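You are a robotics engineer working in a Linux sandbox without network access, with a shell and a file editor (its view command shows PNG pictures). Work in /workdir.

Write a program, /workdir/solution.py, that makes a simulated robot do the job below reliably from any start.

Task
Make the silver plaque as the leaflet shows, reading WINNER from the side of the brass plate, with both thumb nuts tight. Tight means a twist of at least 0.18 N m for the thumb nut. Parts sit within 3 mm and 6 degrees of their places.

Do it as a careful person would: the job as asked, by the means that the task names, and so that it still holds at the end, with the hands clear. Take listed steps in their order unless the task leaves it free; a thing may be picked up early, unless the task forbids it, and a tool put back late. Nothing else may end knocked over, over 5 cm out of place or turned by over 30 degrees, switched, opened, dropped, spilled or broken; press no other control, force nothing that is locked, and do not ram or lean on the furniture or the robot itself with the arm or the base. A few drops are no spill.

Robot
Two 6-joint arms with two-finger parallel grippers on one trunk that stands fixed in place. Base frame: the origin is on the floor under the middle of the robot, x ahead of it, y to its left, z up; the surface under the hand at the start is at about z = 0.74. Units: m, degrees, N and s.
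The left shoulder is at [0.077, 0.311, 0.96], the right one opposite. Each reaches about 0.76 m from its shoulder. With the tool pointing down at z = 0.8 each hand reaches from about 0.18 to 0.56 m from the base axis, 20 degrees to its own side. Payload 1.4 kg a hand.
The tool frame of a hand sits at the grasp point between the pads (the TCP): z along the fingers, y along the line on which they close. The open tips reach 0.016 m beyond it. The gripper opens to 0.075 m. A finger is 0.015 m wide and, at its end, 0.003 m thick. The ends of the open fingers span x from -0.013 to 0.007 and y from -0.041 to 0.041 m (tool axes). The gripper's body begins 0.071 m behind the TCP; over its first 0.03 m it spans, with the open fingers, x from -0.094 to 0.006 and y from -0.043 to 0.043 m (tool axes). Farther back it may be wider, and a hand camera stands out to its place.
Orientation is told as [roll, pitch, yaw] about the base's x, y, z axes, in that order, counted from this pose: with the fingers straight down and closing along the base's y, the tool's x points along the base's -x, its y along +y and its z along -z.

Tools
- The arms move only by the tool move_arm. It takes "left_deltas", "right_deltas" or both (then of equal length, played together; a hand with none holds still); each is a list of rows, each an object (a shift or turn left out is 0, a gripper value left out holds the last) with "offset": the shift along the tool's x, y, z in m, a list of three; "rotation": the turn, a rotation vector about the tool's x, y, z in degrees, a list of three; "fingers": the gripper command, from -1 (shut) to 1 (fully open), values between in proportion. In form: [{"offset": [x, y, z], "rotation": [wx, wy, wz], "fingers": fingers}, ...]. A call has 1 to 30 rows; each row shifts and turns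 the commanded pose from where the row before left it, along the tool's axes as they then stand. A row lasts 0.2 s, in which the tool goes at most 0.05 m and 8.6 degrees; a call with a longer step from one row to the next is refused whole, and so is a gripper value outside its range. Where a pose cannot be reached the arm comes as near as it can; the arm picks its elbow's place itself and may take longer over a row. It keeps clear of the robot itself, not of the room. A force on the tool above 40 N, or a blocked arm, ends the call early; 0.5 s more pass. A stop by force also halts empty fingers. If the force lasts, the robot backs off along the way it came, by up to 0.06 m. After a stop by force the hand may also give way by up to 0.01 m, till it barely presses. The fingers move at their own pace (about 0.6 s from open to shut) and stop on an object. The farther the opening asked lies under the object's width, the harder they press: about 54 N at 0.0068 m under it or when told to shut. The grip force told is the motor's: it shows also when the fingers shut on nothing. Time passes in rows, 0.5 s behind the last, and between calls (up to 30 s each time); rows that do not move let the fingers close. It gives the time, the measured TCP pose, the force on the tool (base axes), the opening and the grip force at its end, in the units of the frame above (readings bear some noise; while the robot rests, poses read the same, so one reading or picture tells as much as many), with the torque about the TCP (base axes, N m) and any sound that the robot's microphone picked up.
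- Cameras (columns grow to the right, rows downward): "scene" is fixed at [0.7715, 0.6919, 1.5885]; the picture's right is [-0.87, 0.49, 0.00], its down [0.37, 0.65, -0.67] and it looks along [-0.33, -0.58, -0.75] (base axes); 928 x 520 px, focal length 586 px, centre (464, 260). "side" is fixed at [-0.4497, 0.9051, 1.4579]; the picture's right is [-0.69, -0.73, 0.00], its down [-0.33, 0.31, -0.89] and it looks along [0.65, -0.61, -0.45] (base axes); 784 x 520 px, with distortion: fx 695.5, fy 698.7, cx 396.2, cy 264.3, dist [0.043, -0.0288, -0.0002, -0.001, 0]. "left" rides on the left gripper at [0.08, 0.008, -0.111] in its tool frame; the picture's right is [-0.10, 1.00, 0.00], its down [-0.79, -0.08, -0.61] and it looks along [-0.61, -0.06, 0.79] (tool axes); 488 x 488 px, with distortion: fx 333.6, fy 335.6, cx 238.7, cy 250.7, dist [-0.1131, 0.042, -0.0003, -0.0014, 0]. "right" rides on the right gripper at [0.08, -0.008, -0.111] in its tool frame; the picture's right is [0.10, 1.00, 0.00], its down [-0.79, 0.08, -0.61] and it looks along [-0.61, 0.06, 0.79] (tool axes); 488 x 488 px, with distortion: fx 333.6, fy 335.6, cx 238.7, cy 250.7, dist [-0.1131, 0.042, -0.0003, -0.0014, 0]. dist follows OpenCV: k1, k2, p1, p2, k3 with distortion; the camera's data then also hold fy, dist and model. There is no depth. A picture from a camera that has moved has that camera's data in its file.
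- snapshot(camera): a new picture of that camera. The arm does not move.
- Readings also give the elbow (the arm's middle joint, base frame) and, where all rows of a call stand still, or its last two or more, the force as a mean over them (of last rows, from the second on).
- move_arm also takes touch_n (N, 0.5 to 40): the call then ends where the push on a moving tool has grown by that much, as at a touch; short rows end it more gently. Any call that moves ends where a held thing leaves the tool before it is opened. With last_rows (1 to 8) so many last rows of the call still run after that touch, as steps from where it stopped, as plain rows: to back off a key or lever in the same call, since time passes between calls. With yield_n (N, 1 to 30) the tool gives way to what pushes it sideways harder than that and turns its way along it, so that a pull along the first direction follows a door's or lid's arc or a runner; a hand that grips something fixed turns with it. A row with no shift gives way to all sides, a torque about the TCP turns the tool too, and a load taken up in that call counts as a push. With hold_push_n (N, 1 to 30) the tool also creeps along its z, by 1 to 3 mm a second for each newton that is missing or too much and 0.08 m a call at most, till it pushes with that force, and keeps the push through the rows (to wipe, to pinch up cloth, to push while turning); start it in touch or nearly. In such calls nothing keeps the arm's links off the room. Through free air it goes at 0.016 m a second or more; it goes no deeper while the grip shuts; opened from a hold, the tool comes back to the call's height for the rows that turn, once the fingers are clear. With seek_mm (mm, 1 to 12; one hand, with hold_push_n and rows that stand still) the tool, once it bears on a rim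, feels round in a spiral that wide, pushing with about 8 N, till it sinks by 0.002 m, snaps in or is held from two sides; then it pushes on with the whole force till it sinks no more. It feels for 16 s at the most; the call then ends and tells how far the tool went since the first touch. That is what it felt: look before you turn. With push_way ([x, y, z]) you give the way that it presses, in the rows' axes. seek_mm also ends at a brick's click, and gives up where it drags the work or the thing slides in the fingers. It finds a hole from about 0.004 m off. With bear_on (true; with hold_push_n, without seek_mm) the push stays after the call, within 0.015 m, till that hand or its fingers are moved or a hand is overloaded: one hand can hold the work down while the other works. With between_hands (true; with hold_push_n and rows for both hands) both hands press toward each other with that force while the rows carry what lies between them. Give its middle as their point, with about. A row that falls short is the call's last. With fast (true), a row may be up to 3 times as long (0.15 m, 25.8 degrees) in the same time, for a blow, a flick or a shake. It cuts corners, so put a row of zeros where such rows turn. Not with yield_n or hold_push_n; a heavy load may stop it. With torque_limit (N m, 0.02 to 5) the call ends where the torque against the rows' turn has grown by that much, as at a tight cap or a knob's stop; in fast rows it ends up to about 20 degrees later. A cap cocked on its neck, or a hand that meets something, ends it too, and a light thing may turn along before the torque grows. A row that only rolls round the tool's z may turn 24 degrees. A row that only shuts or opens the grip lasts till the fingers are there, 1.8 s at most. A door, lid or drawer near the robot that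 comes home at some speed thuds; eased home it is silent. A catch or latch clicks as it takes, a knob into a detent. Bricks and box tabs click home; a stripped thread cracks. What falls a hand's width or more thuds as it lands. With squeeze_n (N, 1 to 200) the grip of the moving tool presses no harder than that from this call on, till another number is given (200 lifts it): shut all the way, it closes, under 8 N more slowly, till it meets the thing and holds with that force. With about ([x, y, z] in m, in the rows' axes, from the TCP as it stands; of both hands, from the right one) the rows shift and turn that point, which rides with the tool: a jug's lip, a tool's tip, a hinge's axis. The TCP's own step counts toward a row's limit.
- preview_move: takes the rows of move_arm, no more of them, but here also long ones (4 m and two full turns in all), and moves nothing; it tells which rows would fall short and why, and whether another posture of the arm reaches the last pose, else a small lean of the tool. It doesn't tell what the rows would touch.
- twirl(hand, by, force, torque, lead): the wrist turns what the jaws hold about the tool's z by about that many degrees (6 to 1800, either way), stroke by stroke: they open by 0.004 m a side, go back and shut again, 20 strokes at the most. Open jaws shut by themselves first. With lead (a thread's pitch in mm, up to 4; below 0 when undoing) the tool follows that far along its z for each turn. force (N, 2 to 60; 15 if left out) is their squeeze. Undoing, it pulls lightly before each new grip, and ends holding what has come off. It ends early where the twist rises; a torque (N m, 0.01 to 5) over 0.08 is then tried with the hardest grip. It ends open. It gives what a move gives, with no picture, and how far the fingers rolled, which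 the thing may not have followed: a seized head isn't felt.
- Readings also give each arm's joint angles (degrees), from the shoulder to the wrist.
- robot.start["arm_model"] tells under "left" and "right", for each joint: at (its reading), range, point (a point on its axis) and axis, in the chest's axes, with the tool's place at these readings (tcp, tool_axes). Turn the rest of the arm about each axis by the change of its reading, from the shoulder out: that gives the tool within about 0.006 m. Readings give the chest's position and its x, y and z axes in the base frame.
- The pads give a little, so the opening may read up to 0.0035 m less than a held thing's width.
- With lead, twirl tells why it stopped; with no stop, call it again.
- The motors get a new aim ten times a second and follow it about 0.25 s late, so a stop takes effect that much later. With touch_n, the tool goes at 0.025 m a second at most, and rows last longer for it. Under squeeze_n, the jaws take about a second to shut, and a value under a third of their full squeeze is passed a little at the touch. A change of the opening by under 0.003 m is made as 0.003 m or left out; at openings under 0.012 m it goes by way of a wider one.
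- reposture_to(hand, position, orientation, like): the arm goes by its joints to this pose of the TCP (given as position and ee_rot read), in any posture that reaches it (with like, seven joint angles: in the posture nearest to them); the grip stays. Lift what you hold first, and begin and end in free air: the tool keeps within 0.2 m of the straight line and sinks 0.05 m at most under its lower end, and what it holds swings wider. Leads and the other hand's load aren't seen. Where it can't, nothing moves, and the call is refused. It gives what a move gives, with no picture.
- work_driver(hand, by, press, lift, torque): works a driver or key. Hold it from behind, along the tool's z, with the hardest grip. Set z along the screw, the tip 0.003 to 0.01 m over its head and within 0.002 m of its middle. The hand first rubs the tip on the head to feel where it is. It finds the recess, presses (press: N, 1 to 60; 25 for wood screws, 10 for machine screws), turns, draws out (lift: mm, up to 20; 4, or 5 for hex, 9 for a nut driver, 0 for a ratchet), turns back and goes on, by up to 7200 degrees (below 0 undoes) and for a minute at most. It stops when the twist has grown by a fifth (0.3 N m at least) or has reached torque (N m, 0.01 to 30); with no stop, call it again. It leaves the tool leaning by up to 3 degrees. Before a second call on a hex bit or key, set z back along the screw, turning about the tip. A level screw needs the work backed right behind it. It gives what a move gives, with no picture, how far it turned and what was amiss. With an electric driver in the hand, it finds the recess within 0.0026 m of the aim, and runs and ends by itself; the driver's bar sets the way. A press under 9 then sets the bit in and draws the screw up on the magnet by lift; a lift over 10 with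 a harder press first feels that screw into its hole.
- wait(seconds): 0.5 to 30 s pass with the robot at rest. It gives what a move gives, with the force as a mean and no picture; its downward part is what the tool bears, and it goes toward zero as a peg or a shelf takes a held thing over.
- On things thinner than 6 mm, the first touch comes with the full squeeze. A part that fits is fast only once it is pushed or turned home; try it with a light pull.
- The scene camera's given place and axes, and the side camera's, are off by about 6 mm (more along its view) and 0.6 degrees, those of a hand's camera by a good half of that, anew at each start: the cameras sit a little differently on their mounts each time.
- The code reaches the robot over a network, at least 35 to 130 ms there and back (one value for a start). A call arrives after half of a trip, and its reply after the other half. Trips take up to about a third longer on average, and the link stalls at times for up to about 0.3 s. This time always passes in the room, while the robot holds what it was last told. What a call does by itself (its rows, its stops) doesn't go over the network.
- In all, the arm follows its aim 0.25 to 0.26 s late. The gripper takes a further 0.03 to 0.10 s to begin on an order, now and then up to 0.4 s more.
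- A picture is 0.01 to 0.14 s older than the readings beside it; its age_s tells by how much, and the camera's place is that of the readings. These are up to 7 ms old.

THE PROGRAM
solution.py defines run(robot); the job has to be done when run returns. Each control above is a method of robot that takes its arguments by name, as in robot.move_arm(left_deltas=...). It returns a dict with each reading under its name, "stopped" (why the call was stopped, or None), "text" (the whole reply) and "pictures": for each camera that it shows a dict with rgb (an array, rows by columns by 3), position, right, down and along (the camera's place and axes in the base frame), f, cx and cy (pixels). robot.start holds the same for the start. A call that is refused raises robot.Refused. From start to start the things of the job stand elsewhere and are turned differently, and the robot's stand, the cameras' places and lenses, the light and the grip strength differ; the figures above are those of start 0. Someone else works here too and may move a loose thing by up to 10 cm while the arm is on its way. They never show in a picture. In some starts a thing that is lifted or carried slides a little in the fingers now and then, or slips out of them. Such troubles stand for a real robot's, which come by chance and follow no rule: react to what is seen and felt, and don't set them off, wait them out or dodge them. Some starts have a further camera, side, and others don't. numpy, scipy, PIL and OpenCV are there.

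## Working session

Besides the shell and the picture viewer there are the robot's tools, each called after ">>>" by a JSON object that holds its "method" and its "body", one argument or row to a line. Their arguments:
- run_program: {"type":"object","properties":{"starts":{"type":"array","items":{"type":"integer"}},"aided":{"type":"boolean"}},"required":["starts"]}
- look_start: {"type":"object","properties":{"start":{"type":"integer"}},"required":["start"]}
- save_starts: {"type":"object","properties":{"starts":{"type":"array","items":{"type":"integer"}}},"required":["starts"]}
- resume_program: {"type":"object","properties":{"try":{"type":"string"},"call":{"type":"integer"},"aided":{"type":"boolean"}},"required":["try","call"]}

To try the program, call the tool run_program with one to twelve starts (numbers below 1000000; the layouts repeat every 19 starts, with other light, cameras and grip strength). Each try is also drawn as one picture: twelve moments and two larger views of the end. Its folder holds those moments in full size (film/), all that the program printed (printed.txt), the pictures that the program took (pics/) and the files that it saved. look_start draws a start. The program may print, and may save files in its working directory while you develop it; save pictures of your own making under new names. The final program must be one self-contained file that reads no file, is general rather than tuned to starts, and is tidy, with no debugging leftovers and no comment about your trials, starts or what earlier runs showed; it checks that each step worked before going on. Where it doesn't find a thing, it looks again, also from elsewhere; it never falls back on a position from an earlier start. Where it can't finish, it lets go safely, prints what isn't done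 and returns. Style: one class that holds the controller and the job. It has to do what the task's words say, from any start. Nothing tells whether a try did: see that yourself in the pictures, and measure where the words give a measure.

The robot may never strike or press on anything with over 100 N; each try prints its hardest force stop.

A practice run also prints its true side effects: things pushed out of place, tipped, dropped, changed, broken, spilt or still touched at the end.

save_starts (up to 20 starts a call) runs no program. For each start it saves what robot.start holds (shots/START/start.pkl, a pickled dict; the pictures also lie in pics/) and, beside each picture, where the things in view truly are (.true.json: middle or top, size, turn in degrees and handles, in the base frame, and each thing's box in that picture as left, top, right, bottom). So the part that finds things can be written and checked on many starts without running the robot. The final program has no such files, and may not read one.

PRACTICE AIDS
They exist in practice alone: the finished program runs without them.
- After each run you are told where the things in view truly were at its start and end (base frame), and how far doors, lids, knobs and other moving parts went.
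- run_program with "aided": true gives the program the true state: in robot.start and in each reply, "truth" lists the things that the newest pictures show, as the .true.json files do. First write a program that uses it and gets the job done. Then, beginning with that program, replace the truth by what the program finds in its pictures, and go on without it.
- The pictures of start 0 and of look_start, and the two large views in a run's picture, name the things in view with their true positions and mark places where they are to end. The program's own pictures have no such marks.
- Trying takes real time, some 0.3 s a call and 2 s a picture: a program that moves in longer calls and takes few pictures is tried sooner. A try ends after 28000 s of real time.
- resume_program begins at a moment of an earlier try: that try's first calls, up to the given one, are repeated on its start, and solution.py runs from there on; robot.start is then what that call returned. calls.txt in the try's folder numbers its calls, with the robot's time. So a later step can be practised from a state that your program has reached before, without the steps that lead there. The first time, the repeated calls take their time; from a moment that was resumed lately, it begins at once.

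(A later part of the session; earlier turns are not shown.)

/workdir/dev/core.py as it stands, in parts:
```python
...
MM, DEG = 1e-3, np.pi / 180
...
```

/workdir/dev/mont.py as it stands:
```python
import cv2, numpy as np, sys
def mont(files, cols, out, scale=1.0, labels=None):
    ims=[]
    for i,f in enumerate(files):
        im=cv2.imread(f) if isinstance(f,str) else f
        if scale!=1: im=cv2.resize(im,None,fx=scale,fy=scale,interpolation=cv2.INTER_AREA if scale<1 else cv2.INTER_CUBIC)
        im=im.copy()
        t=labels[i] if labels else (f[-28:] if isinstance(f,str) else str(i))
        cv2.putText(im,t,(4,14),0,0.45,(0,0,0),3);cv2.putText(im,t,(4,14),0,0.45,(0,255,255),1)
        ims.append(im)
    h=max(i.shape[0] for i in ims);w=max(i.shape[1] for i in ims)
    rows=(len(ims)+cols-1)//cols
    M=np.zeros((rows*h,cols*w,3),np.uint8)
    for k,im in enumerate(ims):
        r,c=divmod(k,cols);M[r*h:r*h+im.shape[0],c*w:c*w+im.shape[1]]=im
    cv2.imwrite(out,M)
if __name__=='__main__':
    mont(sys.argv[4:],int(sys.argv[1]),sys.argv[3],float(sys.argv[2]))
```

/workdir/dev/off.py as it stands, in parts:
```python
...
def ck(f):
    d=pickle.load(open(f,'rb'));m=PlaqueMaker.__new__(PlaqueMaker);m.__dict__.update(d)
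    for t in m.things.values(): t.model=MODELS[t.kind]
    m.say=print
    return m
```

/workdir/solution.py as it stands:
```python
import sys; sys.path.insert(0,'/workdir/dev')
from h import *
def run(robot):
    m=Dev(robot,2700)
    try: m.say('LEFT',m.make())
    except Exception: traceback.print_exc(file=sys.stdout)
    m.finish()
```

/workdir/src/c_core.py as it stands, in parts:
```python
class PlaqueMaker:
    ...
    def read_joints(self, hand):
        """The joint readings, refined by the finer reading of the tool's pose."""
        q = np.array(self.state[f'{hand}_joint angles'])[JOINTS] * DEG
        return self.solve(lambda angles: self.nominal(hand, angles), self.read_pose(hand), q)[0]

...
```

```bash
cd /workdir; cat src/e_find.py; sed -n '/def thread/,/def fit_strip/p;/def fit_nut/,$p' tmp/src_017/h_job.py; grep -n "SPIRAL\|FIRMER" tmp/src_017/*.py; sed -n '/def guide/,/def leave/p' tmp/src_017/g_hold.py
```

```text
    # --------------------------------------------------------- finding parts

    def loose(self, *kinds):
        """The tiles and nuts that lie about."""
        return [name for name, thing in self.things.items()
                if thing.parent is None and thing.kind in (kinds or (*STROKES, 'nut'))]

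    def middle(self, name):
        return carry(self.where(name), self.things[name].model.middle)[0]

    def ground(self, points):
        """The height of what a small part would lie on at these points."""
        planes = self.planes([name for name in self.things if name in ('mat', 'rest', *BIG)])
        heights = np.arange(TABLE - 0.0005, TABLE + 0.06, MM)
        probes = np.ones((len(points), len(heights), 4))
        probes[..., :2], probes[..., 2] = np.array(points)[:, None, :2], heights
        inside = (np.einsum('nzk,hpk->nzhp', probes, planes).max(3) < 0).any(2)
        return np.where(inside, heights + 0.0005, TABLE).max(1)

    def likeness(self, view, poses):
        """How much tiles at these poses in the camera's frame look like each sign."""
        patches = lookup(view.layers[INK], self.project(view, carry(poses, TILE_GRID)))
        patches = unit(patches - patches.mean(-1, keepdims=True))
        return patches @ np.array([MODELS[kind].pattern for kind in STROKES]).T

    def lay(self, view, pixel, shape, turns, anchor):
        """Poses for a part that rests in each of these turns and shows its anchor point at the pixel."""
        height = TABLE + 0.009
        for _ in range(2):
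            height = self.ground(self.back_project(view, pixel, height + 0.015))[0]
        offsets = turns[:, :3, :3] @ anchor
        heights = height + offsets[:, 2] - carry(turns, shape.points)[..., 2].min(1)
        poses = turns.copy()
        poses[:, :3, 3] = self.back_project(view, np.tile(pixel, (len(turns), 1)), heights[:, None]) - offsets
        return poses

    @staticmethod
    def resting_doubt(pose, sideways, yaw):
        """A part that lies flat is sure in height and tilt; one that leans is not."""
        flat = abs(pose[2, 2]) > 0.9999
        return spread([sideways, sideways, 0.5 if flat else 4], [0.5 if flat else 7] * 2 + [yaw])

    def best_fit(self, view, guesses, sideways, yaw):
        """The best of some (kind, pose, bonus) guesses after fitting, as (score, kind, pose, doubt)."""
        camera, blockers = self.where(view.camera), self.blockers(view)
        best = (0, None, None, None)
        for kind, pose, bonus in guesses:
            doubt = self.resting_doubt(pose, sideways, yaw)
            result = self.fit(view, MODELS[kind], inv(camera) @ pose, turned(doubt, pose), blockers)
            if result is None or result.count < 25:
                continue
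            score = result.share + bonus - 0.003 * result.strain
            if kind in STROKES:
                score = (score + self.likeness(view, result.pose)[list(STROKES).index(kind)]) / 2
            if score > best[0]:
                best = score, kind, camera @ result.pose, self.resting_doubt(pose, 10, 10)
        return best

    def identify_tile(self, view, pixels):
        """Matches the outline of a blue patch, then the sign on it."""
        ways = circle(1) / np.linalg.norm(circle(1)[0])
        extent = (pixels @ ways.T).max(0) + 0.4
        centre = extent @ ways / 8
        shape = MODELS['L']
        poses = self.lay(view, centre, shape, TILE_TURNS, np.array([0, 0, 16 * MM]))
        seen = inv(self.where(view.camera)) @ poses
        corners = self.project(view, carry(seen, shape.points[1::2]))
        misfit = np.abs((corners @ ways.T).max(1) - extent).mean(1) / (extent - ways @ centre).mean()
        bonus = np.where(tilt_of(poses) < 1, 0, -0.06)
        facing = (seen[:, :3, 2] * unit(seen[:, :3, 3])).sum(1) < -0.25
        chosen = np.argsort(np.where(facing, misfit - bonus, np.inf))[:40]
        nudges = np.array([shift(x, y) for x, y in product((-1.3, 0, 1.3), repeat=2)])
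        likeness = self.likeness(view, seen[chosen, None] @ nudges) + bonus[chosen, None, None]
        guesses = []
        for k, nudge, sign in zip(*np.unravel_index(np.argsort(-likeness, None)[:80], likeness.shape)):
            kind, pose = list(STROKES)[sign], poses[chosen[k]] @ nudges[nudge]
            if likeness[k, nudge, sign] > max(0.4, likeness.max() - 0.2) and not any(
                    kind == other and bonus[chosen[k]] == extra and abs(pose[:3, 0] @ known[:3, 0]) > 0.9
                    for other, known, extra in guesses):
                guesses.append((kind, pose, bonus[chosen[k]]))
        return self.best_fit(view, guesses[:6], 2, 6)

    def identify_nut(self, view, pixels):
        """Tries a nut standing, then on its head and on its side."""
        poses = self.lay(view, pixels.mean(0), MODELS['nut'], NUT_TURNS, np.array([0, 0, 14 * MM]))
        guesses = [('nut', pose, 0 if abs(pose[2, 2]) > 0.99 else -0.05) for pose in poses]
        best = self.best_fit(view, guesses[:2], 4, 8)
        return best if best[0] > 0.85 else max(best, self.best_fit(view, guesses[2:], 4, 8), key=lambda b: b[0])

    def patches(self, view, mask):
        """The pixels of those patches of a mask that could be a small part in the open."""
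        count, labels, stats, centres = cv2.connectedComponentsWithStats(np.uint8(mask))
        pieces = [k for k in np.argsort(-stats[:, 4]) if k and stats[k, 4] >= 5]
        camera, blockers = self.where(view.camera), self.blockers(view)
        screens = np.concatenate([blockers[0], self.planes(['leaflet'], view.camera)])
        while pieces:
            point = self.back_project(view, centres[pieces[0]], TABLE + 0.025)
            scale = view.lens[0, 0] * MM / np.linalg.norm(point - camera[:3, 3])
            group, centre = pieces[:1], centres[pieces[0]]
            for _ in range(2):
                group = pieces[:1] + [k for k in pieces[1:] if np.linalg.norm(centres[k] - centre) < 17 * scale]
                centre = (stats[group, :2].min(0) + (stats[group, :2] + stats[group, 2:4]).max(0)) / 2
            pieces = [k for k in pieces if k not in group]
            size = (stats[group, :2] + stats[group, 2:4]).max(0) - stats[group, :2].min(0)
            x, y, _ = carry(inv(self.where('bench')), point)[0] / MM
            if scale > 0.6 and 18 < size.max() / scale < 58 and stats[group, 4].sum() > 60 * scale ** 2 \
                    and abs(x) < 540 and -150 < y < 460 and not self.hidden(carry(inv(camera), point), screens)[0]:
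                yield np.argwhere(np.isin(labels, group))[:, ::-1]

    def discover(self, view, known):
        """Adds the tiles and nuts that the picture shows besides the known things."""
        r, g, b = np.moveaxis(cv2.GaussianBlur(view.rgb, (0, 0), 0.8), 2, 0)
        free = np.ones(r.shape, np.uint8)
        for name in known:
            self.blank_out(view, free, name)
        blue = (b - (r + g) / 2 > 0.36 * (b + 10)) & (b > 1.2 * g)
        brass = (g - b - 0.5 * np.abs(r - g) > 0.27 * (g + 10)) & (r > 0.7 * g)
        for mask, identify in ((blue, self.identify_tile), (brass, self.identify_nut)):
            for pixels in list(self.patches(view, mask & (free > 0)))[:8]:
                score, kind, pose, doubt = identify(view, pixels)
                self.trial = score, kind, pose, pixels.mean(0)
                if score < 0.68:
                    continue
                middle = carry(pose, MODELS[kind].middle)[0]
                for name in self.loose():
                    if name not in known and np.linalg.norm(self.middle(name) - middle) < 0.022:
                        self.forget(name)
                self.found += 1
                name = f'{kind} {self.found}'
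                self.add(name, kind, None, pose, doubt)
                if self.track(view, name):
                    self.blank_out(view, free, name)
                    known.append(name)
                else:
                    self.forget(name)

    def blank_out(self, view, mask, name):
        """Clears a mask where the thing shows blue or brass."""
        thing = self.things[name]
        patches = [thing.model.points] if hasattr(thing.model, 'middle') else []
        if name == 'base':
            patches = [cloud(oblong(124, 30, y=-47), 0, 1)] + [cloud(circle(6, x), 0, 30) for x in (-STUD, STUD)]
        for points in patches:
            points = carry(inv(self.where(view.camera)) @ self.where(name), points)
            if points[:, 2].min() > 0.02:
                hull = cv2.convexHull(np.int32(self.project(view, points).round()))
                cv2.fillConvexPoly(mask, hull, 0)
                cv2.polylines(mask, [hull], True, 0, 3)

    def snapshot(self, hand):
        picture = self.robot.snapshot(camera=hand)['pictures'][hand]
        view = self.make_view(hand, picture)
        self.fade_slack(hand)
        return view

    def doubt(self, name):
        """How far a thing may have been nudged without notice, along its parent's axes."""
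        if self.root(name):
            return spread(4, 7)
        if name in BIG:
            return spread([4, 4, 1.5], [1, 0.3, 1])
        return self.resting_doubt(self.where(name), 5, 12)

    def study(self, view, search=True):
        """Tracks all that the picture shows; tells for each thing in sight whether it is there."""
        if self.arms[view.hand].opening > OPEN - 0.6:
            self.track(view, f'{view.hand} jaws')
        small = [name for name, thing in self.things.items() if hasattr(thing.model, 'middle')]
        camera = self.where(view.camera)[:3, 3]
        names = [name for name in BIG if name in self.things]
        names += [name for name in small if np.linalg.norm(self.middle(name) - camera) < 0.45]
        sights = {name: self.track(view, name) for name in names}
        missing = [name for name in names if sights[name] is False]
        if missing and not any(sights[name] for name in names if self.root(name) != view.hand):
            slots = self.arms[view.hand].slots
            self.cov[slots, slots][-6:, -6:] += np.diag(3 * SLACK) ** 2
            sights.update({name: self.track(view, name) for name in missing})
        for name in missing:
            if not sights[name] and (name in BIG or np.linalg.norm(self.middle(name) - camera) < 0.3):
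                sights[name] = self.track(view, name, self.doubt(name))
        if search:
            gone = [name for name in self.loose() if sights.get(name) is False]
            self.discover(view, [name for name in ['base', *small] if name not in gone])
        return sights

    def look(self, hand, search=False):
        return self.study(self.snapshot(hand), search)

    def thread(self, name, level):
        """Lowers a held strip over one stud and then the other, while the free hand watches."""
        thing = self.things[name]
        other, end = HANDS[thing.parent == 'left'], self.arms[thing.parent].side
        base = self.where('base')
        self.inspect((base @ shift(end * STUD, 0, 25))[:3, 3], 0.15, [other],
                     facing=base[:3, :3] @ unit(np.array([0.55 * end, -0.2, 0.8])))
        here = self.relative('base', name)[0]
        if not (self.bring(name, shift(z=42 - here[2, 3] / MM) @ self.where(name))
                and self.bring(name, self.over_studs(end, 37, 47), 10)):
            return False
        for _ in range(12):
            if not self.watch(name, HANDS):
                return False
            self.say('holes', self.holes(name)[::-end].ravel())
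            first, second = self.holes(name)[::-end, 2]
            if first > 25.5:
                start, side = self.over_studs(end, 34, 44), end
                way = [self.over_studs(end, 28 + z, 41 + z, x, y) for x, y, z in SPIRAL]
            elif second > 25:
                start, side = self.over_studs(end, 19, 34), -end
                way = [self.over_studs(end, 19, 28 + z, swing=1.5 * y) for _, y, z in SPIRAL]
            else:
                return self.bring(name, self.where('base') @ shift(z=level + 1), 4)
            if not (self.bring(name, start, 4) and self.guide(name, way, press=1.3 * FIRMER,
                                                              point=(thing.local @ shift(side * STUD))[:3, 3])):
                return False
        return False

    def stack_backing(self):
        """Lays the backing on the window strip, which frees the far half of the rest."""
        def goal(height):
            return self.where('window') @ shift(0, -4, STRIP + height)

        move = self.plan('backing', [goal(0)])
        return bool(move) and self.take('backing', move) and self.bring('backing', goal(18)) \
            and self.watch('backing', [move.hand]) and self.bring('backing', goal(1), 4) \
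            and self.leave('backing', 'bench', move.release, spread([2, 2, 0.5], [0.3, 0.1, 1]))

    def fit_strip(self, name, level):
    def fit_nut(self, name, end):
        """One try at putting a nut on a stud and twisting it tight."""
        move = self.fetch(name, np.array([shift(end * STUD, 0, 2 * STRIP) @ turn('z', yaw) for yaw in range(0, 360, 30)]))
        if move is None:
            return False
        for _ in range(8):
            def over(x, y, z):
                return self.where('base') @ shift(x, y, 28 - 2 * STRIP + z) @ move.goal

            if not (self.bring(name, over(0, 0, 6), 4)
                    and self.guide(name, [over(*point) for point in SPIRAL], press=2 * FIRMER)
                    and self.watch(name, [move.hand])):
                return False
            self.say('nut', gap(move.goal, self.relative('base', name)[0]) / spread(1, 1))
            if self.relative('base', name)[0][2, 3] < 26.5 * MM:
                break
        self.check('nut on')
        for _ in range(4):
            reply = self.call('twirl', hand=move.hand, by=720, force=15, torque=TWIST, lead=1.25)
            self.say(reply['stopped'], [line for line in reply['text'].split('\n') if not line.startswith(('left_', 'right_', 'chest'))], self.relative('base', move.hand)[0][:3, 3] / MM, self.arms[move.hand].opening)
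            if 'tight' in reply['text'] or reply['stopped']:
                break
        self.regain(move.hand)
        self.leave(name, 'base', OPEN, spread([1, 1, 5], [2, 2, 0]))
        self.say('nut', gap(move.goal, self.relative('base', name)[0]) / spread(1, 1))
        return True

    def fit_tile(self, name, window):
        """One try at a tile: a corner dips into the window, slides into its corner, and the tile is righted."""
        yaws = (0, 180) if self.things[name].kind in ('I', 'N', 'star') else (0,)
        move = self.fetch(name, np.array([shift((window - 3.5) * PITCH, 0, STRIP) @ turn('z', yaw) for yaw in yaws]))
        if move is None:
            return False
        side = -self.arms[move.hand].side

        def dipped(inset, height, lean):
            return self.where('window') @ shift((window - 3.5) * PITCH + side * (13 - inset), inset - 15, STRIP + height) \
                @ turn('y', side * lean) @ turn('x', lean) @ shift(-13 * side, 15) @ turn('z', yaws[move.place])

        stages = np.array([(3, 4, 7, 0), (3, -1.5, 7, 0.4), (-4.5, -2, 7, 1), (-3, -5, 0, 1.5), (0, -6, 0, 1.5)])
        rows = np.array([np.interp(range(19), (0, 4, 10, 15, 18), column) for column in stages.T]).T
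        for _ in range(6):
            if not (self.bring(name, dipped(3, 6, 7), 4) and self.watch(name, [move.hand])
                    and self.guide(name, [dipped(*row[:3]) for row in rows], press=rows[:, 3])
                    and self.watch(name, [move.hand])):
                return False
            self.say('tile', gap(move.goal, self.relative('base', name)[0]) / spread(1, 1))
            if self.relative('base', name)[0][2, 3] < 13.5 * MM:
                break
        else:
            return False
        seen = self.leave(name, 'base', move.release, spread([0.7, 0.7, 2], [3, 3, 1]))
        self.say('tile in', seen, gap(move.goal, self.relative('base', name)[0]) / spread(1, 1))
        return True

tmp/src_017/b_shapes.py:128:SPIRAL = np.array([(radius * np.cos(k * np.pi / 3), radius * np.sin(k * np.pi / 3), 3 - 0.3 * k)
tmp/src_017/b_shapes.py:130:FIRMER = np.clip(np.linspace(-0.4, 1.2, len(SPIRAL)), 0, 1)
tmp/src_017/h_job.py:77:                way = [self.over_studs(end, 28 + z, 41 + z, x, y) for x, y, z in SPIRAL]
tmp/src_017/h_job.py:80:                way = [self.over_studs(end, 19, 28 + z, swing=1.5 * y) for _, y, z in SPIRAL]
tmp/src_017/h_job.py:83:            if not (self.bring(name, start, 4) and self.guide(name, way, press=1.3 * FIRMER,
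tmp/src_017/h_job.py:152:                    and self.guide(name, [over(*point) for point in SPIRAL], press=2 * FIRMER)
    def guide(self, name, poses, **options):
        """Takes a held thing through poses, one a row; False if the arm was stopped or the thing has left it."""
        thing = self.things[name]
        return self.sweep({thing.parent: [pose @ inv(thing.local) for pose in poses]}, **options) \
            and self.gripping(thing.parent, self.arms[thing.parent].width)

    def leave(self, name, parent, opening, sigma):
```

```bash
cd /workdir; cat runs/018_start5/solution.py; ls runs/018_start5 runs/020_start5 | head -60; cut -c1-170 runs/018_start5/say.txt | head -70; cat dev/lg.py; cat tmp/t23.py
```

```text
import sys; sys.path.insert(0,'/workdir/dev')
from h import *
def run(robot):
    m=Dev(robot,1800)
    try:
        m.calibrate();m.survey();m.say(m.loose())
        assert m.carry_to('backing',m.things['window'].local@shift(0,-4,8),36)
        assert m.carry_to('base',shift(0,FAR,34),50)
        assert m.fit_strip('backing')
        assert m.fit_strip('window')
        assert m.carry_to('base',shift(0,NEAR,34),50)
        m.check('front')
        for end in(-1,):
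            stud=(m.where('base')@shift(end*STUD))[:3,3]
            name=min(m.loose('nut'),key=lambda n:np.linalg.norm(m.middle(n)-stud))
            move=m.fit_nut(name,end)
            m.screw(name,move.hand)
        m.check('nuts')
        for k,kind in list(TILES.items())[:3]:
            if m.loose(kind): m.say(m.fit_tile(m.loose(kind)[0],k))
            assert not m.held('left') and not m.held('right')
    except Exception: traceback.print_exc(file=sys.stdout)
    m.finish()
runs/018_start5:
calls.txt
ck_139.pkl
dbg
film
film.png
log.pkl
pics
printed.txt
settle.txt
solution.py
watchdog.txt

runs/020_start5:
calls.txt
ck_228.pkl
ck_246.pkl
ck_406.pkl
ck_47.pkl
ck_62.pkl
ck_84.pkl
dbg
film
film.png
log.pkl
pics
printed.txt
say.txt
settle.txt
solution.py
watchdog.txt
import sys,pickle,glob,numpy as np
run=glob.glob(f'/workdir/runs/{sys.argv[1]}*')[0];a,b=int(sys.argv[2]),int(sys.argv[3])
for l in pickle.load(open(run+'/log.pkl','rb')):
    if a<=l['n']<=b:
        r=l['r'];hs=[h for h in('left','right') if h+'_deltas' in l['kw'] or l['kw'].get('hand')==h]
        print(l['n'],l['kind'],l['kw'].get('camera',''),*[f"{h[0]} rows {len(l['kw'].get(h+'_deltas',[]))} p {r[h+'_position']} w {r[h+'_gripper_width']} f {r[h+'_finger_force']} F {r[h+'_contact_force']}" for h in hs],r.get('stopped') or '')
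import sys;sys.path.insert(0,'/workdir/dev')
from off import *
import re,collections
run=sys.argv[1]
m=ck(sorted(glob.glob(f'/workdir/runs/{run}/ck_*'))[0]);L=pickle.load(open(f'/workdir/runs/{run}/log.pkl','rb'))
c=collections.defaultdict(list)
for l in L:
    for line in l['r']['text'].split('\n'):
        if not re.match(r'(left|right)_|chest|time|taken',line): c[re.sub(r'[-\d.]+','#',line)[:150]].append(l['n'])
for k,v in c.items(): print(len(v),v[:8],k)
for h in HANDS:
    rows=[]
    for l in L:
        if h+'_deltas' in l['kw']:
            m.state=l['r'];rows.append((l['n'],*((l['aim'][h]-m.read_joints(h))/DEG)))
    rows=np.array(rows)
    for part in np.array_split(rows,12): print(h,int(part[0,0]),np.median(part[:,1:],0))cut: runs/018_start5/say.txt: No such file or directory
```

```bash
cd /workdir; grep -v "edge" runs/020_start5/say.txt | cut -c1-190 | sed -n 1,140p
```

```text
[31 t=66 r=64] ['N 1', 'L 2', 'W 3', 'R 4', 'E 5', 'nut 6', 'star 7', 'T 8', 'N 9', 'star 10', 'nut 11', 'I 12']
[31 t=66 r=64] STEP moving the backing aside
[47 t=90 r=98] moved backing [-0.7 -3.1  0.2 -0.3  0.4 -0.2]
[47 t=90 r=98] CHECKPOINT moving the backing aside
[47 t=90 r=98] STEP lifting the base onto the rest
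[62 t=112 r=131] moved base [-0.9 -4.6  0.4 -0.5  0.1 -0.3]
[62 t=112 r=131] CHECKPOINT lifting the base onto the rest
[62 t=112 r=131] STEP fitting the backing strip
[72 t=129 r=154] holes [-2.2 -0.4 36.5 -2.2  0.1 37.3]
[77 t=134 r=164] holes [ 0.8 -0.4 20.   0.8 -0.2 20.6]
[84 t=141 r=177] seated [-0.3  0.7 -1.1 -0.3 -0.1 -0.3]
[84 t=141 r=177] CHECKPOINT fitting the backing strip
[84 t=141 r=177] STEP fitting the window strip
[98 t=161 r=206] holes [-0.9 -2.2 37.2 -0.9  1.4 38.4]
[108 t=169 r=224] holes [-0.3  1.5 27.4 -0.4 -0.2 22.2]
[118 t=177 r=241] holes [-0.4  1.4 27.7 -0.5  0.3 22.3]
[128 t=185 r=258] holes [-0.2  0.3 26.  -0.3 -1.2 22.7]
[138 t=194 r=275] holes [ 0.4 -0.7 25.   0.3 -1.3 21.3]
[148 t=202 r=295] holes [-0.4  2.2 27.7 -0.5  0.2 22.1]
[158 t=210 r=313] holes [-0.5  1.2 27.9 -0.5 -1.2 23.3]
[168 t=218 r=329] holes [ 0.5 -0.5 25.2  0.5 -1.3 21. ]
[178 t=227 r=347] holes [-0.5  2.  28.4 -0.6 -0.1 22.1]
[188 t=235 r=363] holes [-0.2  0.8 27.9 -0.2 -1.4 22.2]
[196 t=244 r=379] TURN BACK window []
[205 t=258 r=402] seated [   6.1 -103.1  -21.5    6.1 -106.8  -22.5]
[217 t=279 r=430] holes [ 0.6  0.2 38.5  0.6 -1.6 36.1]
[221 t=282 r=436] holes [ 0.9 -0.4 18.6  0.9 -0.9 17.3]
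[228 t=289 r=446] seated [-0.4  1.1  8.6 -0.4 -0.   7.9]
[228 t=289 r=446] CHECKPOINT fitting the window strip
[228 t=289 r=446] STEP bringing the base forward
[246 t=316 r=492] moved base [ 0.7  2.3  0.4 -0.4 -0.1 -0.9]
[246 t=316 r=493] CHECKPOINT bringing the base forward
[246 t=316 r=493] STEP tightening the left nut
[246 t=316 r=493] fetch nut 6 [708.9 219.7 763. ] tilt 0 ('left', False, 5.3, np.float64(44.0))
[261 t=347 r=524] fetch nut 6 [488.8 264.3 763.8] tilt 0 ('left', True, -0.0, np.float64(44.0))
[280 t=374 r=558] nut [-0.6  0.8 13.1]
[292 t=384 r=574] nut [-1.2 -1.2 13.1]
[297 t=388 r=580] nut [1.  0.  8.3]
[301 t=395 r=589] stroke 15 [-0.3  0.1  0.4  2.1  1.3] seen True nut [-167.2    0.3   23.4   -0.4    0.2] base [  1.5 -10.   -1.1]
[306 t=406 r=603] stroke 15 [-0.4  0.1 -0.8  0.7  1.1] seen True nut [-167.     0.4   22.8   -0.4    0.1] base [  1.4 -10.1  -1.1]
[311 t=418 r=621] stroke 15 [-0.6  0.1  0.6  0.7  1.1] seen True nut [-166.9    0.4   22.3   -0.4    0. ] base [  1.2 -10.   -1.1]
[316 t=428 r=636] stroke 15 [-1.   0.  -0.9  0.4  0.9] seen True nut [-166.9    0.4   21.6   -0.4    0. ] base [  1.2 -10.5  -1. ]
[321 t=440 r=650] stroke 15 [-0.6  0.   0.7 -0.1  1. ] seen True nut [-166.9    0.4   20.8   -0.4   -0. ] base [  1.2 -10.7  -0.8]
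[326 t=451 r=664] stroke 15 [-0.3  0.1  2.3  0.7 -0.2] seen True nut [-166.9    0.4   20.3   -0.4   -0.1] base [  1.2 -10.3  -0.7]
[331 t=462 r=679] stroke 15 [-0.7  0.1  2.   0.4  1. ] seen True nut [-166.8    0.4   19.4   -0.4   -0.1] base [  3.5 -13.1  -1.2]
[336 t=473 r=694] stroke 15 [-0.6  0.1  2.7  0.6 -0.3] seen True nut [-166.9    0.4   18.7   -0.3   -0.1] base [  3.5 -12.4  -1. ]
[342 t=484 r=712] stroke 15 [-0.8  0.   2.1  0.3  0.6] seen True nut [-166.9    0.4   17.8   -0.3   -0.1] base [  3.5 -12.7  -0.8]
[347 t=495 r=730] stroke 15 [-0.6  0.1  3.7  0.8  0.1] seen True nut [-166.9    0.4   17.2   -0.4   -0.2] base [  3.6 -12.9  -0.9]
[349 t=498 r=734]    twist 0.15 turned 0.9 [-0.04, -0.25, 0.02] [-3.8, 0.8, 0.6] 26.6
[350 t=498 r=736]    twist 0.18 turned 2.0 [-0.07, 0.04, 0.03] [2.0, 0.7, 0.3] 26.6
[351 t=499 r=739]    twist 0.15 turned 3.3 [0.09, -0.22, 0.06] [-5.2, -0.1, -0.8] 26.6
[352 t=500 r=741]    twist 0.16 turned 4.5 [-0.13, 0.04, 0.08] [0.0, -0.5, -3.3] 26.6
[357 t=510 r=758] stroke 15 [-1.6  0.2  0.3  0.8  1.1] seen True nut [-166.9    0.4   17.    -0.5   -0.2] base [  3.1 -12.2  -1. ]
[359 t=512 r=761]    twist 0.27 turned 0.3 [-0.05, -0.35, 0.05] [-4.0, 1.4, -0.6] 26.6
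[360 t=513 r=763]    twist 0.36 turned 1.3 [-0.02, 0.06, 0.11] [1.8, 1.1, 0.0] 26.6
[361 t=514 r=765]    twist 0.27 turned 2.6 [0.14, -0.34, 0.14] [-6.9, 0.6, 1.3] 26.5
[362 t=515 r=767]    twist 0.35 turned 3.7 [-0.04, 0.07, 0.17] [4.9, -0.1, 0.2] 26.5
[363 t=515 r=768]    twist 0.32 turned 4.8 [-0.03, 0.05, 0.18] [1.9, -0.4, -0.2] 26.4
[364 t=516 r=770]    twist 0.29 turned 6.3 [-0.08, 0.13, 0.09] [0.0, 0.6, -0.4] 26.2
[365 t=517 r=772]    twist 0.22 turned 7.7 [0.01, -0.06, 0.05] [-2.3, 0.8, 0.2] 26.0
[367 t=518 r=780] STOPPED stopped in row 7 (left hand): the held thing left the tool; the commanded pose is now the measured one
[371 t=526 r=784] stroke 15 [ 0.   0.   3.7  9.6 -0.2] seen True nut [-167.     0.4   16.8   -0.5   -0.3] base [  4.  -17.    0.6]
[374 t=529 r=788]    twist 0.31 turned 0.1 [-0.06, -0.17, 0.15] [-3.6, 0.6, 0.5] 26.9
[375 t=530 r=790]    twist 0.38 turned 1.2 [-0.08, 0.01, 0.17] [-2.5, 1.4, 0.3] 26.9
[376 t=530 r=791]    twist 0.38 turned 2.2 [-0.02, -0.18, 0.26] [-4.3, -0.8, -0.7] 26.9
[377 t=532 r=793]    twist 0.38 turned 3.5 [-0.01, -0.33, 0.32] [-5.2, 1.2, 0.2] 26.9
[378 t=532 r=795]    twist 0.46 turned 4.3 [0.0, 0.2, 0.2] [0.1, -0.8, -1.3] 26.9
[379 t=533 r=796]    twist 0.50 turned 5.5 [0.02, 0.14, 0.25] [-2.8, 2.4, 1.0] 26.9
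[380 t=534 r=798]    twist 0.54 turned 6.4 [-0.01, -0.26, 0.34] [-5.6, 0.7, 0.2] 26.9
[381 t=535 r=800]    twist 0.53 turned 7.6 [0.07, -0.1, 0.29] [-4.4, 0.8, 1.1] 26.9
[382 t=536 r=801]    twist 0.54 turned 8.9 [0.08, 0.0, 0.29] [0.6, -0.5, 1.6] 26.9
[383 t=536 r=803]    twist 0.50 turned 10.0 [0.03, 0.08, 0.27] [-2.0, -0.8, 0.2] 26.8
[384 t=537 r=805]    twist 0.47 turned 11.5 [0.0, 0.13, 0.27] [-2.8, 1.3, 1.0] 26.8
[385 t=538 r=806]    twist 0.52 turned 12.4 [0.06, 0.06, 0.23] [-3.4, -0.4, -0.6] 26.8
[386 t=539 r=808]    twist 0.44 turned 14.1 [0.01, 0.12, 0.2] [-1.9, 1.5, 1.0] 26.6
[387 t=540 r=810]    twist 0.41 turned 15.2 [0.02, -0.09, 0.17] [-1.2, -0.3, 0.2] 26.6
[388 t=541 r=811]    twist 0.38 turned 16.7 [0.0, 0.11, 0.16] [-1.6, 0.8, 1.2] 26.5
[389 t=542 r=813]    twist 0.25 turned 18.4 [-0.04, -0.06, 0.08] [-1.8, 1.1, 0.0] 26.3
[390 t=542 r=815]    twist 0.18 turned 19.9 [-0.04, 0.17, 0.08] [4.9, 0.1, -0.9] 26.2
[392 t=544 r=823] STOPPED stopped in row 9 (left hand): the held thing left the tool; the commanded pose is now the measured one
[396 t=551 r=827] stroke 15 [ 0.   0.  -6.3 12.1  3.1] seen True nut [-167.     0.5   16.6   -0.4   -0.3] base [  1.3 -21.4   1.6]
[401 t=557 r=833]    twist 0.34 turned 0.2 [-0.12, -0.12, 0.18] [-2.6, 0.6, -0.3] 26.4
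[402 t=558 r=835]    twist 0.50 turned 0.6 [-0.05, -0.11, 0.31] [-3.6, -0.4, 0.3] 26.4
[403 t=558 r=836]    twist 0.69 turned 1.0 [-0.05, 0.18, 0.34] [-1.9, -0.6, 0.3] 26.4
[406 t=562 r=841] CHECKPOINT tightening the left nut
[406 t=562 r=841] STEP tightening the right nut
[406 t=562 r=841] fetch nut 11 [ 467.8 -389.1  763.5] tilt 0 ('right', True, 0.1, np.float64(44.0))
[426 t=592 r=875] nut [ 1.8 -1.9 12.8]
[438 t=602 r=892] nut [-2.   0.4 12.8]
[450 t=612 r=910] nut [-3.8  0.5 13. ]
[457 t=618 r=920] nut [ 0.8 -0.4  8.2]
[461 t=624 r=927] stroke 15 [ 0.9  0.1 -1.3  1.2  0.4] seen True nut [168.1   0.6  22.9  -0.8  -0.3] base [ -2.8 -16.7   1.9]
[471 t=640 r=945] stroke 15 [ 1.2  0.1 -1.3 -0.7  3.2] seen True nut [168.2   0.7  22.3  -0.7  -0.1] base [ -2.5 -17.8   1.8]
[480 t=656 r=960] stroke 15 [ 1.2  0.1 -1.8  0.7  2.4] seen True nut [168.1   0.7  21.6  -0.7  -0.1] base [ -2.4 -17.4   1.7]
[487 t=669 r=975] stroke 15 [ 1.1  0.1 -0.3 -0.   1.6] seen True nut [168.1   0.7  20.9  -0.7  -0.1] base [ -2.4 -18.1   1.7]
[496 t=684 r=992] stroke 15 [ 0.9  0.1 -2.   0.2  2.6] seen True nut [168.2   0.7  20.2  -0.6   0. ] base [ -2.2 -18.1   1.6]
[503 t=698 r=1007] stroke 15 [ 1.3  0.1 -1.3  0.8  0.7] seen True nut [168.2   0.7  19.5  -0.6   0. ] base [ -2.1 -18.6   1.5]
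[510 t=711 r=1019] stroke 15 [ 1.2  0.1 -0.8  0.8  2.4] seen True nut [168.2   0.7  18.7  -0.4   0. ] base [ -1.8 -18.7   1.3]
[520 t=728 r=1036] stroke 15 [ 1.1  0.1 -0.1  0.2  2.1] seen True nut [168.2   0.8  18.1  -0.5   0.1] base [ -1.9 -19.    1.3]
[528 t=742 r=1054] stroke 15 [ 1.1  0.  -0.1  1.2  3. ] seen True nut [168.2   0.7  17.2  -0.3   0.1] base [ -1.7 -19.    1.2]
[531 t=745 r=1059]    twist -0.33 turned 0.2 [0.05, 0.09, 0.07] [-1.8, -0.5, 1.4] 26.6
[532 t=746 r=1061]    twist -0.32 turned 1.6 [-0.13, 0.02, 0.08] [-1.5, -1.1, 1.4] 26.6
[533 t=747 r=1064]    twist -0.30 turned 2.7 [0.01, 0.13, 0.1] [-2.9, -1.7, 0.3] 26.6
[534 t=748 r=1065]    twist -0.31 turned 4.0 [-0.16, 0.09, 0.11] [-0.1, 0.1, 1.2] 26.6
[539 t=756 r=1079] stroke 15 [ 1.1  0.1 -1.4  0.7  2.6] seen True nut [168.2   0.6  16.2  -0.2   0. ] base [ -1.6 -19.2   1.1]
[544 t=762 r=1085]    twist -0.31 turned 0.4 [0.02, 0.02, 0.07] [-4.3, -1.9, 1.4] 25.3
[545 t=763 r=1087]    twist -0.34 turned 1.5 [-0.12, 0.2, 0.05] [-1.2, -0.1, 1.6] 25.3
[546 t=764 r=1089]    twist -0.38 turned 2.5 [0.07, 0.06, 0.03] [-2.2, -2.3, 0.3] 25.3
[547 t=765 r=1091]    twist -0.39 turned 3.8 [-0.12, 0.14, 0.06] [-2.1, -0.2, 1.2] 25.3
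[552 t=773 r=1109] stroke 15 [ 1.2  0.1 -1.2  2.5  1.5] seen True nut [168.2   0.6  15.4  -0.2  -0.1] base [ -1.2 -19.3   1.2]
[559 t=781 r=1117]    twist -0.28 turned 0.5 [0.07, -0.17, 0.09] [-2.6, -0.5, 1.7] 26.6
[560 t=782 r=1120]    twist -0.29 turned 1.7 [-0.08, -0.04, 0.11] [-3.7, -2.3, 1.4] 26.6
[561 t=782 r=1122]    twist -0.32 turned 2.9 [-0.05, 0.02, 0.05] [-1.7, -0.3, 1.7] 26.6
[562 t=783 r=1125]    twist -0.36 turned 3.8 [-0.09, 0.12, 0.08] [-2.3, -0.6, 1.8] 26.6
[567 t=793 r=1142] stroke 15 [ 1.4  0.   7.2 -1.1  9.1] seen True nut [168.2   0.5  15.1  -0.1  -0.1] base [  0.4 -19.    1. ]
[574 t=800 r=1150]    twist -0.42 turned 0.1 [-0.01, 0.0, 0.14] [-1.5, -0.5, 0.8] 26.2
[575 t=801 r=1152]    twist -0.64 turned 0.2 [-0.06, -0.01, 0.29] [-2.7, -1.5, 0.8] 26.2
[576 t=802 r=1153]    twist -0.70 turned 1.1 [0.04, -0.14, 0.34] [-3.0, -3.0, 1.4] 26.2
[577 t=803 r=1155]    twist -0.81 turned 1.9 [0.03, -0.09, 0.36] [-2.7, -1.6, 1.9] 26.2
[582 t=812 r=1172] stroke 15 [ 1.4  0.1  5.7 -1.   7.8] seen True nut [168.1   0.4  14.9   0.   -0.1] base [  2.9 -17.4   0.4]
[587 t=817 r=1178]    twist -0.37 turned 0.3 [0.08, -0.14, 0.18] [1.8, 0.3, 2.0] 25.8
[588 t=818 r=1180]    twist -0.64 turned 0.2 [0.24, -0.2, 0.25] [0.0, -1.1, 0.8] 25.8
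[589 t=819 r=1182]    twist -0.75 turned 0.9 [-0.01, -0.08, 0.37] [-2.0, -1.8, 0.3] 25.8
[590 t=820 r=1184]    twist -0.84 turned 1.7 [0.07, -0.3, 0.51] [0.8, -0.8, 0.3] 25.8
[595 t=829 r=1200] stroke 15 [ 1.5  0.1 -0.8 -0.7  8.6] seen True nut [168.1   0.4  15.   -0.   -0.1] base [  2.8 -17.4   0.1]
[599 t=834 r=1205]    twist -0.39 turned 0.2 [0.04, 0.0, 0.13] [1.4, 0.4, 1.9] 25.4
[600 t=835 r=1207]    twist -0.64 turned 0.2 [0.07, -0.01, 0.22] [-1.3, -1.5, 2.9] 25.4
[601 t=836 r=1209]    twist -0.78 turned 0.7 [0.29, -0.32, 0.38] [-5.5, -3.3, 1.4] 25.4
[602 t=837 r=1211]    twist -0.90 turned 1.5 [0.07, -0.3, 0.58] [-4.1, -2.8, 0.6] 25.4
[607 t=847 r=1227] stroke 15 [ 1.8  0.1  5.1 -1.8  6.7] seen True nut [168.1   0.4  14.8  -0.1  -0. ] base [  4.7 -17.2  -0.5]
[612 t=852 r=1234]    twist -0.40 turned 0.2 [-0.12, 0.06, 0.08] [-2.6, -1.3, 1.0] 25.3
[613 t=853 r=1236]    twist -0.66 turned 0.2 [-0.08, 0.06, 0.22] [-1.8, -1.5, 1.1] 25.3
[614 t=854 r=1238]    twist -0.85 turned 0.5 [-0.01, -0.15, 0.41] [-3.4, -2.0, 0.9] 25.3
[615 t=855 r=1240]    twist -0.99 turned 1.1 [0.1, -0.33, 0.55] [-3.2, -3.7, 2.1] 25.3
[620 t=865 r=1256] stroke 15 [ 1.8  0.1  5.7 -2.4  5.6] seen True nut [176.2   0.6  15.2  -0.1   0.5] base [  4.7 -17.1  -0.5]
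[623 t=869 r=1262] RECOVER nut 11 None None
[623 t=869 r=1262] search nut [ 419.  -210.9  813.7]
[625 t=872 r=1265] search nut [ 419.  -210.9  813.7]
[627 t=875 r=1268] fetch nut 13 [ 419.4 -210.9  813.7] tilt 0 ('right', True, 0.0, np.float64(44.0))
[636 t=886 r=1286] STOPPED stopped in row 10 (right hand): the held thing left the tool; the commanded pose is now the measured one
```

```bash
cd /workdir; cat > tmp/t25.py <<'E'
import sys;sys.path.insert(0,'/workdir/dev')
from off import *
run=sys.argv[1];h=sys.argv[2];a,b=int(sys.argv[3]),int(sys.argv[4])
m=ck(sorted(glob.glob(f'/workdir/runs/{run}/ck_*'))[0]);L=pickle.load(open(f'/workdir/runs/{run}/log.pkl','rb'))
out=[]
for l in L:
    if (h+'_deltas' in l['kw'] or l['kw'].get('hand')==h) and a<=l['n']<=b:
        m.state=l['r'];d=(l['aim'][h]-m.read_joints(h))/DEG
        rows=l['kw'].get(h+'_deltas',[])
        out.append(f"{l['n']}:{len(rows)} {d[3]:.1f} {d[4]:.1f} {d[5]:.1f}")
print(' | '.join(out))
E
timeout 100 python tmp/t25.py 020_start5 right 0 470; python - <<'E'
import pickle
L=pickle.load(open('/workdir/runs/020_start5/log.pkl','rb'))
for l in L:
    if l['n'] in (420,458): print(l['kw']);print(l['r']['text'][:1500])
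E
sed -n 420,421p runs/020_start5/calls.txt | cut -c1-400
```

```text
1:16 0.0 0.5 0.6 | 4:17 -0.3 -0.5 -0.1 | 12:20 0.3 -0.4 0.8 | 14:14 -0.2 -0.1 -0.4 | 16:14 0.9 0.5 -0.7 | 18:18 0.4 -0.5 0.6 | 26:12 -0.2 0.6 0.4 | 28:21 -0.4 -0.6 0.3 | 30:7 -0.2 0.4 0.5 | 32:27 0.1 0.2 -0.4 | 35:7 -0.4 -0.5 0.0 | 36:1 -0.6 -0.6 0.1 | 37:1 -0.8 -0.5 -0.1 | 38:5 -0.0 -0.2 -0.6 | 39:2 -0.3 0.1 -0.6 | 40:17 -0.4 0.3 0.7 | 41:5 -0.3 -0.1 0.3 | 42:2 0.0 0.3 0.1 | 43:1 -0.1 0.0 -0.0 | 44:1 -0.1 0.0 -0.0 | 45:5 0.5 -0.2 -0.9 | 48:17 0.3 -0.1 0.3 | 51:7 0.5 -0.5 0.4 | 52:1 -0.1 -0.2 0.5 | 53:7 -1.6 0.4 -0.3 | 54:11 -2.0 0.4 0.4 | 55:11 -2.4 0.4 0.4 | 56:5 -2.3 -0.3 0.1 | 57:2 -0.9 0.3 -0.1 | 58:1 -0.1 0.1 -0.0 | 59:1 0.2 -0.1 0.0 | 60:5 0.9 0.2 0.4 | 63:18 -0.1 -0.4 0.1 | 66:7 -0.2 -0.8 0.1 | 67:1 -0.3 -0.0 0.0 | 68:1 0.0 -0.0 0.2 | 69:10 1.2 -0.6 -0.5 | 70:20 1.2 -0.6 -1.0 | 73:3 0.4 -0.7 -0.5 | 74:5 -0.9 -0.6 -0.4 | 75:1 0.7 0.3 -0.4 | 78:6 -1.0 0.1 0.0 | 79:2 0.2 -0.0 -0.0 | 80:1 -0.0 -0.0 -0.1 | 81:1 0.5 -0.1 0.0 | 82:6 0.5 -0.3 -0.2 | 85:16 0.6 0.1 0.5 | 88:7 -0.1 0.5 0.8 | 89:1 -0.8 -0.7 0.6 | 90:1 -1.4 -0.8 0.4 | 91:1 -2.0 -0.9 0.2 | 92:1 -2.3 -0.9 0.3 | 93:1 -2.7 -0.9 0.3 | 94:1 -1.7 -1.1 0.2 | 95:11 1.5 0.2 -0.0 | 96:19 1.6 -0.6 -1.0 | 99:3 0.8 -0.6 0.1 | 100:5 0.6 -0.1 -0.9 | 109:3 0.7 -0.2 -1.0 | 110:5 1.2 0.9 0.3 | 119:3 0.3 -0.3 -0.8 | 120:4 1.1 0.9 0.4 | 129:4 -0.1 -0.5 -1.1 | 130:4 1.3 1.1 -0.2 | 139:4 1.1 -0.0 -1.0 | 140:5 0.8 0.8 0.3 | 149:3 0.1 -0.3 -1.0 | 150:5 1.5 0.7 0.1 | 159:3 0.9 -0.3 -1.1 | 160:4 1.5 1.2 -0.3 | 169:4 0.9 0.0 -0.8 | 170:5 1.8 1.1 0.3 | 179:3 0.4 -0.4 -0.8 | 180:5 1.6 1.0 0.4 | 189:3 -0.1 0.0 -0.7 | 190:6 0.9 0.7 0.3 | 197:4 1.0 0.8 -0.2 | 198:19 0.2 0.5 -0.1 | 199:11 0.3 -0.2 -0.9 | 200:2 0.0 0.1 0.0 | 201:1 -0.1 -0.0 -0.0 | 202:1 -0.1 -0.0 -0.0 | 203:6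 1.1 -0.2 0.1 | 206:30 0.2 -0.3 0.6 | 209:7 -0.4 0.4 1.0 | 210:1 -0.7 -0.8 0.9 | 211:1 -0.0 -0.7 1.0 | 212:2 0.8 0.3 0.5 | 213:1 0.7 0.3 0.5 | 214:11 0.7 -0.0 0.1 | 215:19 1.4 0.0 -0.7 | 218:3 0.4 0.6 -0.6 | 219:5 0.4 0.6 -0.5 | 222:4 -0.4 0.6 0.3 | 223:2 0.0 0.3 -0.1 | 224:1 0.0 0.1 0.0 | 225:1 -0.2 0.1 0.1 | 226:6 0.7 -0.1 -0.1 | 229:30 0.8 0.2 -0.2 | 230:7 1.0 0.2 0.0 | 233:7 0.4 0.6 0.1 | 234:1 -0.2 0.5 0.1 | 235:1 0.0 0.2 0.1 | 236:4 1.2 1.2 0.3 | 237:3 0.7 0.8 0.3 | 238:8 0.3 0.3 0.8 | 239:8 0.2 0.5 0.9 | 240:6 -0.1 0.6 0.8 | 241:2 0.5 0.0 0.5 | 242:1 0.0 0.1 0.3 | 243:1 0.0 0.1 0.2 | 244:6 0.9 -0.0 0.3 | 247:17 0.9 -0.4 0.9 | 408:20 0.4 -0.1 1.2 | 410:7 0.3 -0.4 1.1 | 411:3 0.3 -0.1 1.0 | 412:1 0.4 -0.1 0.8 | 413:7 1.0 -0.1 0.5 | 414:16 0.8 -0.0 0.4 | 416:4 0.5 -0.0 0.9 | 418:4 -0.3 0.2 0.8 | 419:1 1.2 -0.4 0.9 | 420:1 1.6 -0.6 0.8 | 421:1 1.9 -0.7 0.8 | 422:1 1.9 -0.8 0.9 | 423:1 1.9 -0.9 0.8 | 424:1 1.9 -1.3 0.8 | 425:1 1.9 -1.5 0.8 | 427:2 0.4 -0.1 0.3 | 428:3 1.0 0.1 0.9 | 430:4 -1.6 -0.1 1.1 | 431:1 -1.3 -0.0 1.0 | 432:1 -1.6 -0.1 1.1 | 433:1 -1.6 0.0 1.0 | 434:1 -1.7 0.1 1.0 | 435:1 -1.8 -0.1 1.1 | 436:1 -1.8 0.3 1.1 | 437:1 -2.0 -0.1 1.0 | 439:2 0.8 0.0 0.5 | 440:3 1.1 0.4 0.9 | 442:4 -1.6 -0.3 1.0 | 443:1 -2.2 -0.5 1.0 | 444:1 -2.9 -0.6 1.0 | 445:1 -3.5 -0.5 1.0 | 446:1 -4.0 -0.5 1.1 | 447:1 -4.2 -0.2 1.4 | 448:1 -4.5 -0.1 1.4 | 449:1 -4.9 0.2 1.3 | 451:2 1.1 0.1 0.6 | 452:4 1.1 0.3 1.1 | 454:4 -1.9 0.2 1.0 | 455:1 -2.8 0.0 1.0 | 456:1 -1.7 -0.6 0.9 | 458:1 1.2 -0.5 0.9 | 459:1 1.4 -0.5 0.9 | 460:14 0.8 0.3 -0.1 | 462:3 1.7 0.4 1.2 | 463:3 1.1 -0.1 1.1 | 464:3 0.9 0.0 0.9 | 465:3 0.9 -0.4 0.9 | 466:2 1.0 0.2 0.9 | 467:1 1.2 0.1 0.9 | 468:14 0.9 0.3 1.2 | 469:1 0.7 0.4 0.9 | 470:14 0.9 0.5 0.2
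{'right_deltas': [{'offset': [0.0013534393353745733, -0.0009703564912892371, -0.0003338213982586602], 'rotation': [0.20196252033335044, 0.4258279576995121, 0.008696402402002139]}]}
time: 588.1
left_position: [0.2406, 0.491, 0.951]
left_ee_rot: [0.8, -3.9, 8.0]
left_contact_force: [0.7, 0.5, -0.7]
left_torque: [0.02, 0.02, 0.01]
left_gripper_width: 0.0464
left_finger_force: 0.2
left_joint angles: [-42.2, 2.7, 0.0, 107.9, 65.7, 88.4, -34.2]
left_elbow: [0.0841, 0.3221, 1.2242]
right_position: [0.4528, -0.1525, 0.8358]
right_ee_rot: [0.8, 1.0, -57.9]
right_contact_force: [1.6, -1.1, 6.5]
right_torque: [-0.05, 0.01, 0.0]
right_gripper_width: 0.0269
right_finger_force: 26.6
right_joint angles: [14.4, 40.5, 0.0, 83.0, 56.0, 88.8, 72.2]
right_elbow: [0.2452, -0.252, 1.1611]
right joints allow a turn about the tool's z of: [40.0, -200.0]
chest position: [-0.0001, -0.0, 0.9599]
chest axes: [[1.0, 0.0, 0.0001], [0.0, 1.0, 0.0], [-0.0001, 0.0, 1.0]]
{'right_deltas': [{'offset': [0.00022012115051156522, -0.01783082825399196, -0.006814908689170895], 'rotation': [3.4930907020862407, 0.4507665327522749, 14.636823010834853]}], 'fast': True}
time: 619.4
left_position: [0.2403, 0.4905, 0.951]
left_ee_rot: [0.8, -3.9, 7.8]
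left_contact_force: [1.2, 0.2, 0.5]
left_torque: [0.03, 0.05, 0.04]
left_gripper_width: 0.0464
left_finger_force: 0.1
left_joint angles: [-42.1, 2.6, 0.0, 108.0, 65.7, 88.4, -34.2]
left_elbow: [0.0839, 0.321, 1.2241]
right_position: [0.4559, -0.1502, 0.8312]
right_ee_rot: [0.0, 0.6, -72.3]
right_contact_force: [6.8, 1.4, 2.2]
right_torque: [-0.21, 0.19, 0.05]
right_gripper_width: 0.0268
right_finger_force: 26.1
right_joint angles: [14.5, 39.7, 0.0, 85.5, 54.8, 89.4, 86.8]
right_elbow: [0.2431, -0.253, 1.163]
right joints allow a turn about the tool's z of: [30.0, -210.0]
chest position: [0.0, -0.0, 0.9599]
chest axes: [[1.0, 0.0, 0.0], [0.0, 1.0, 0.0], [0.0, 0.0, 1.0]]
420 588.1 s move_arm
421 588.9 s move_arm
```

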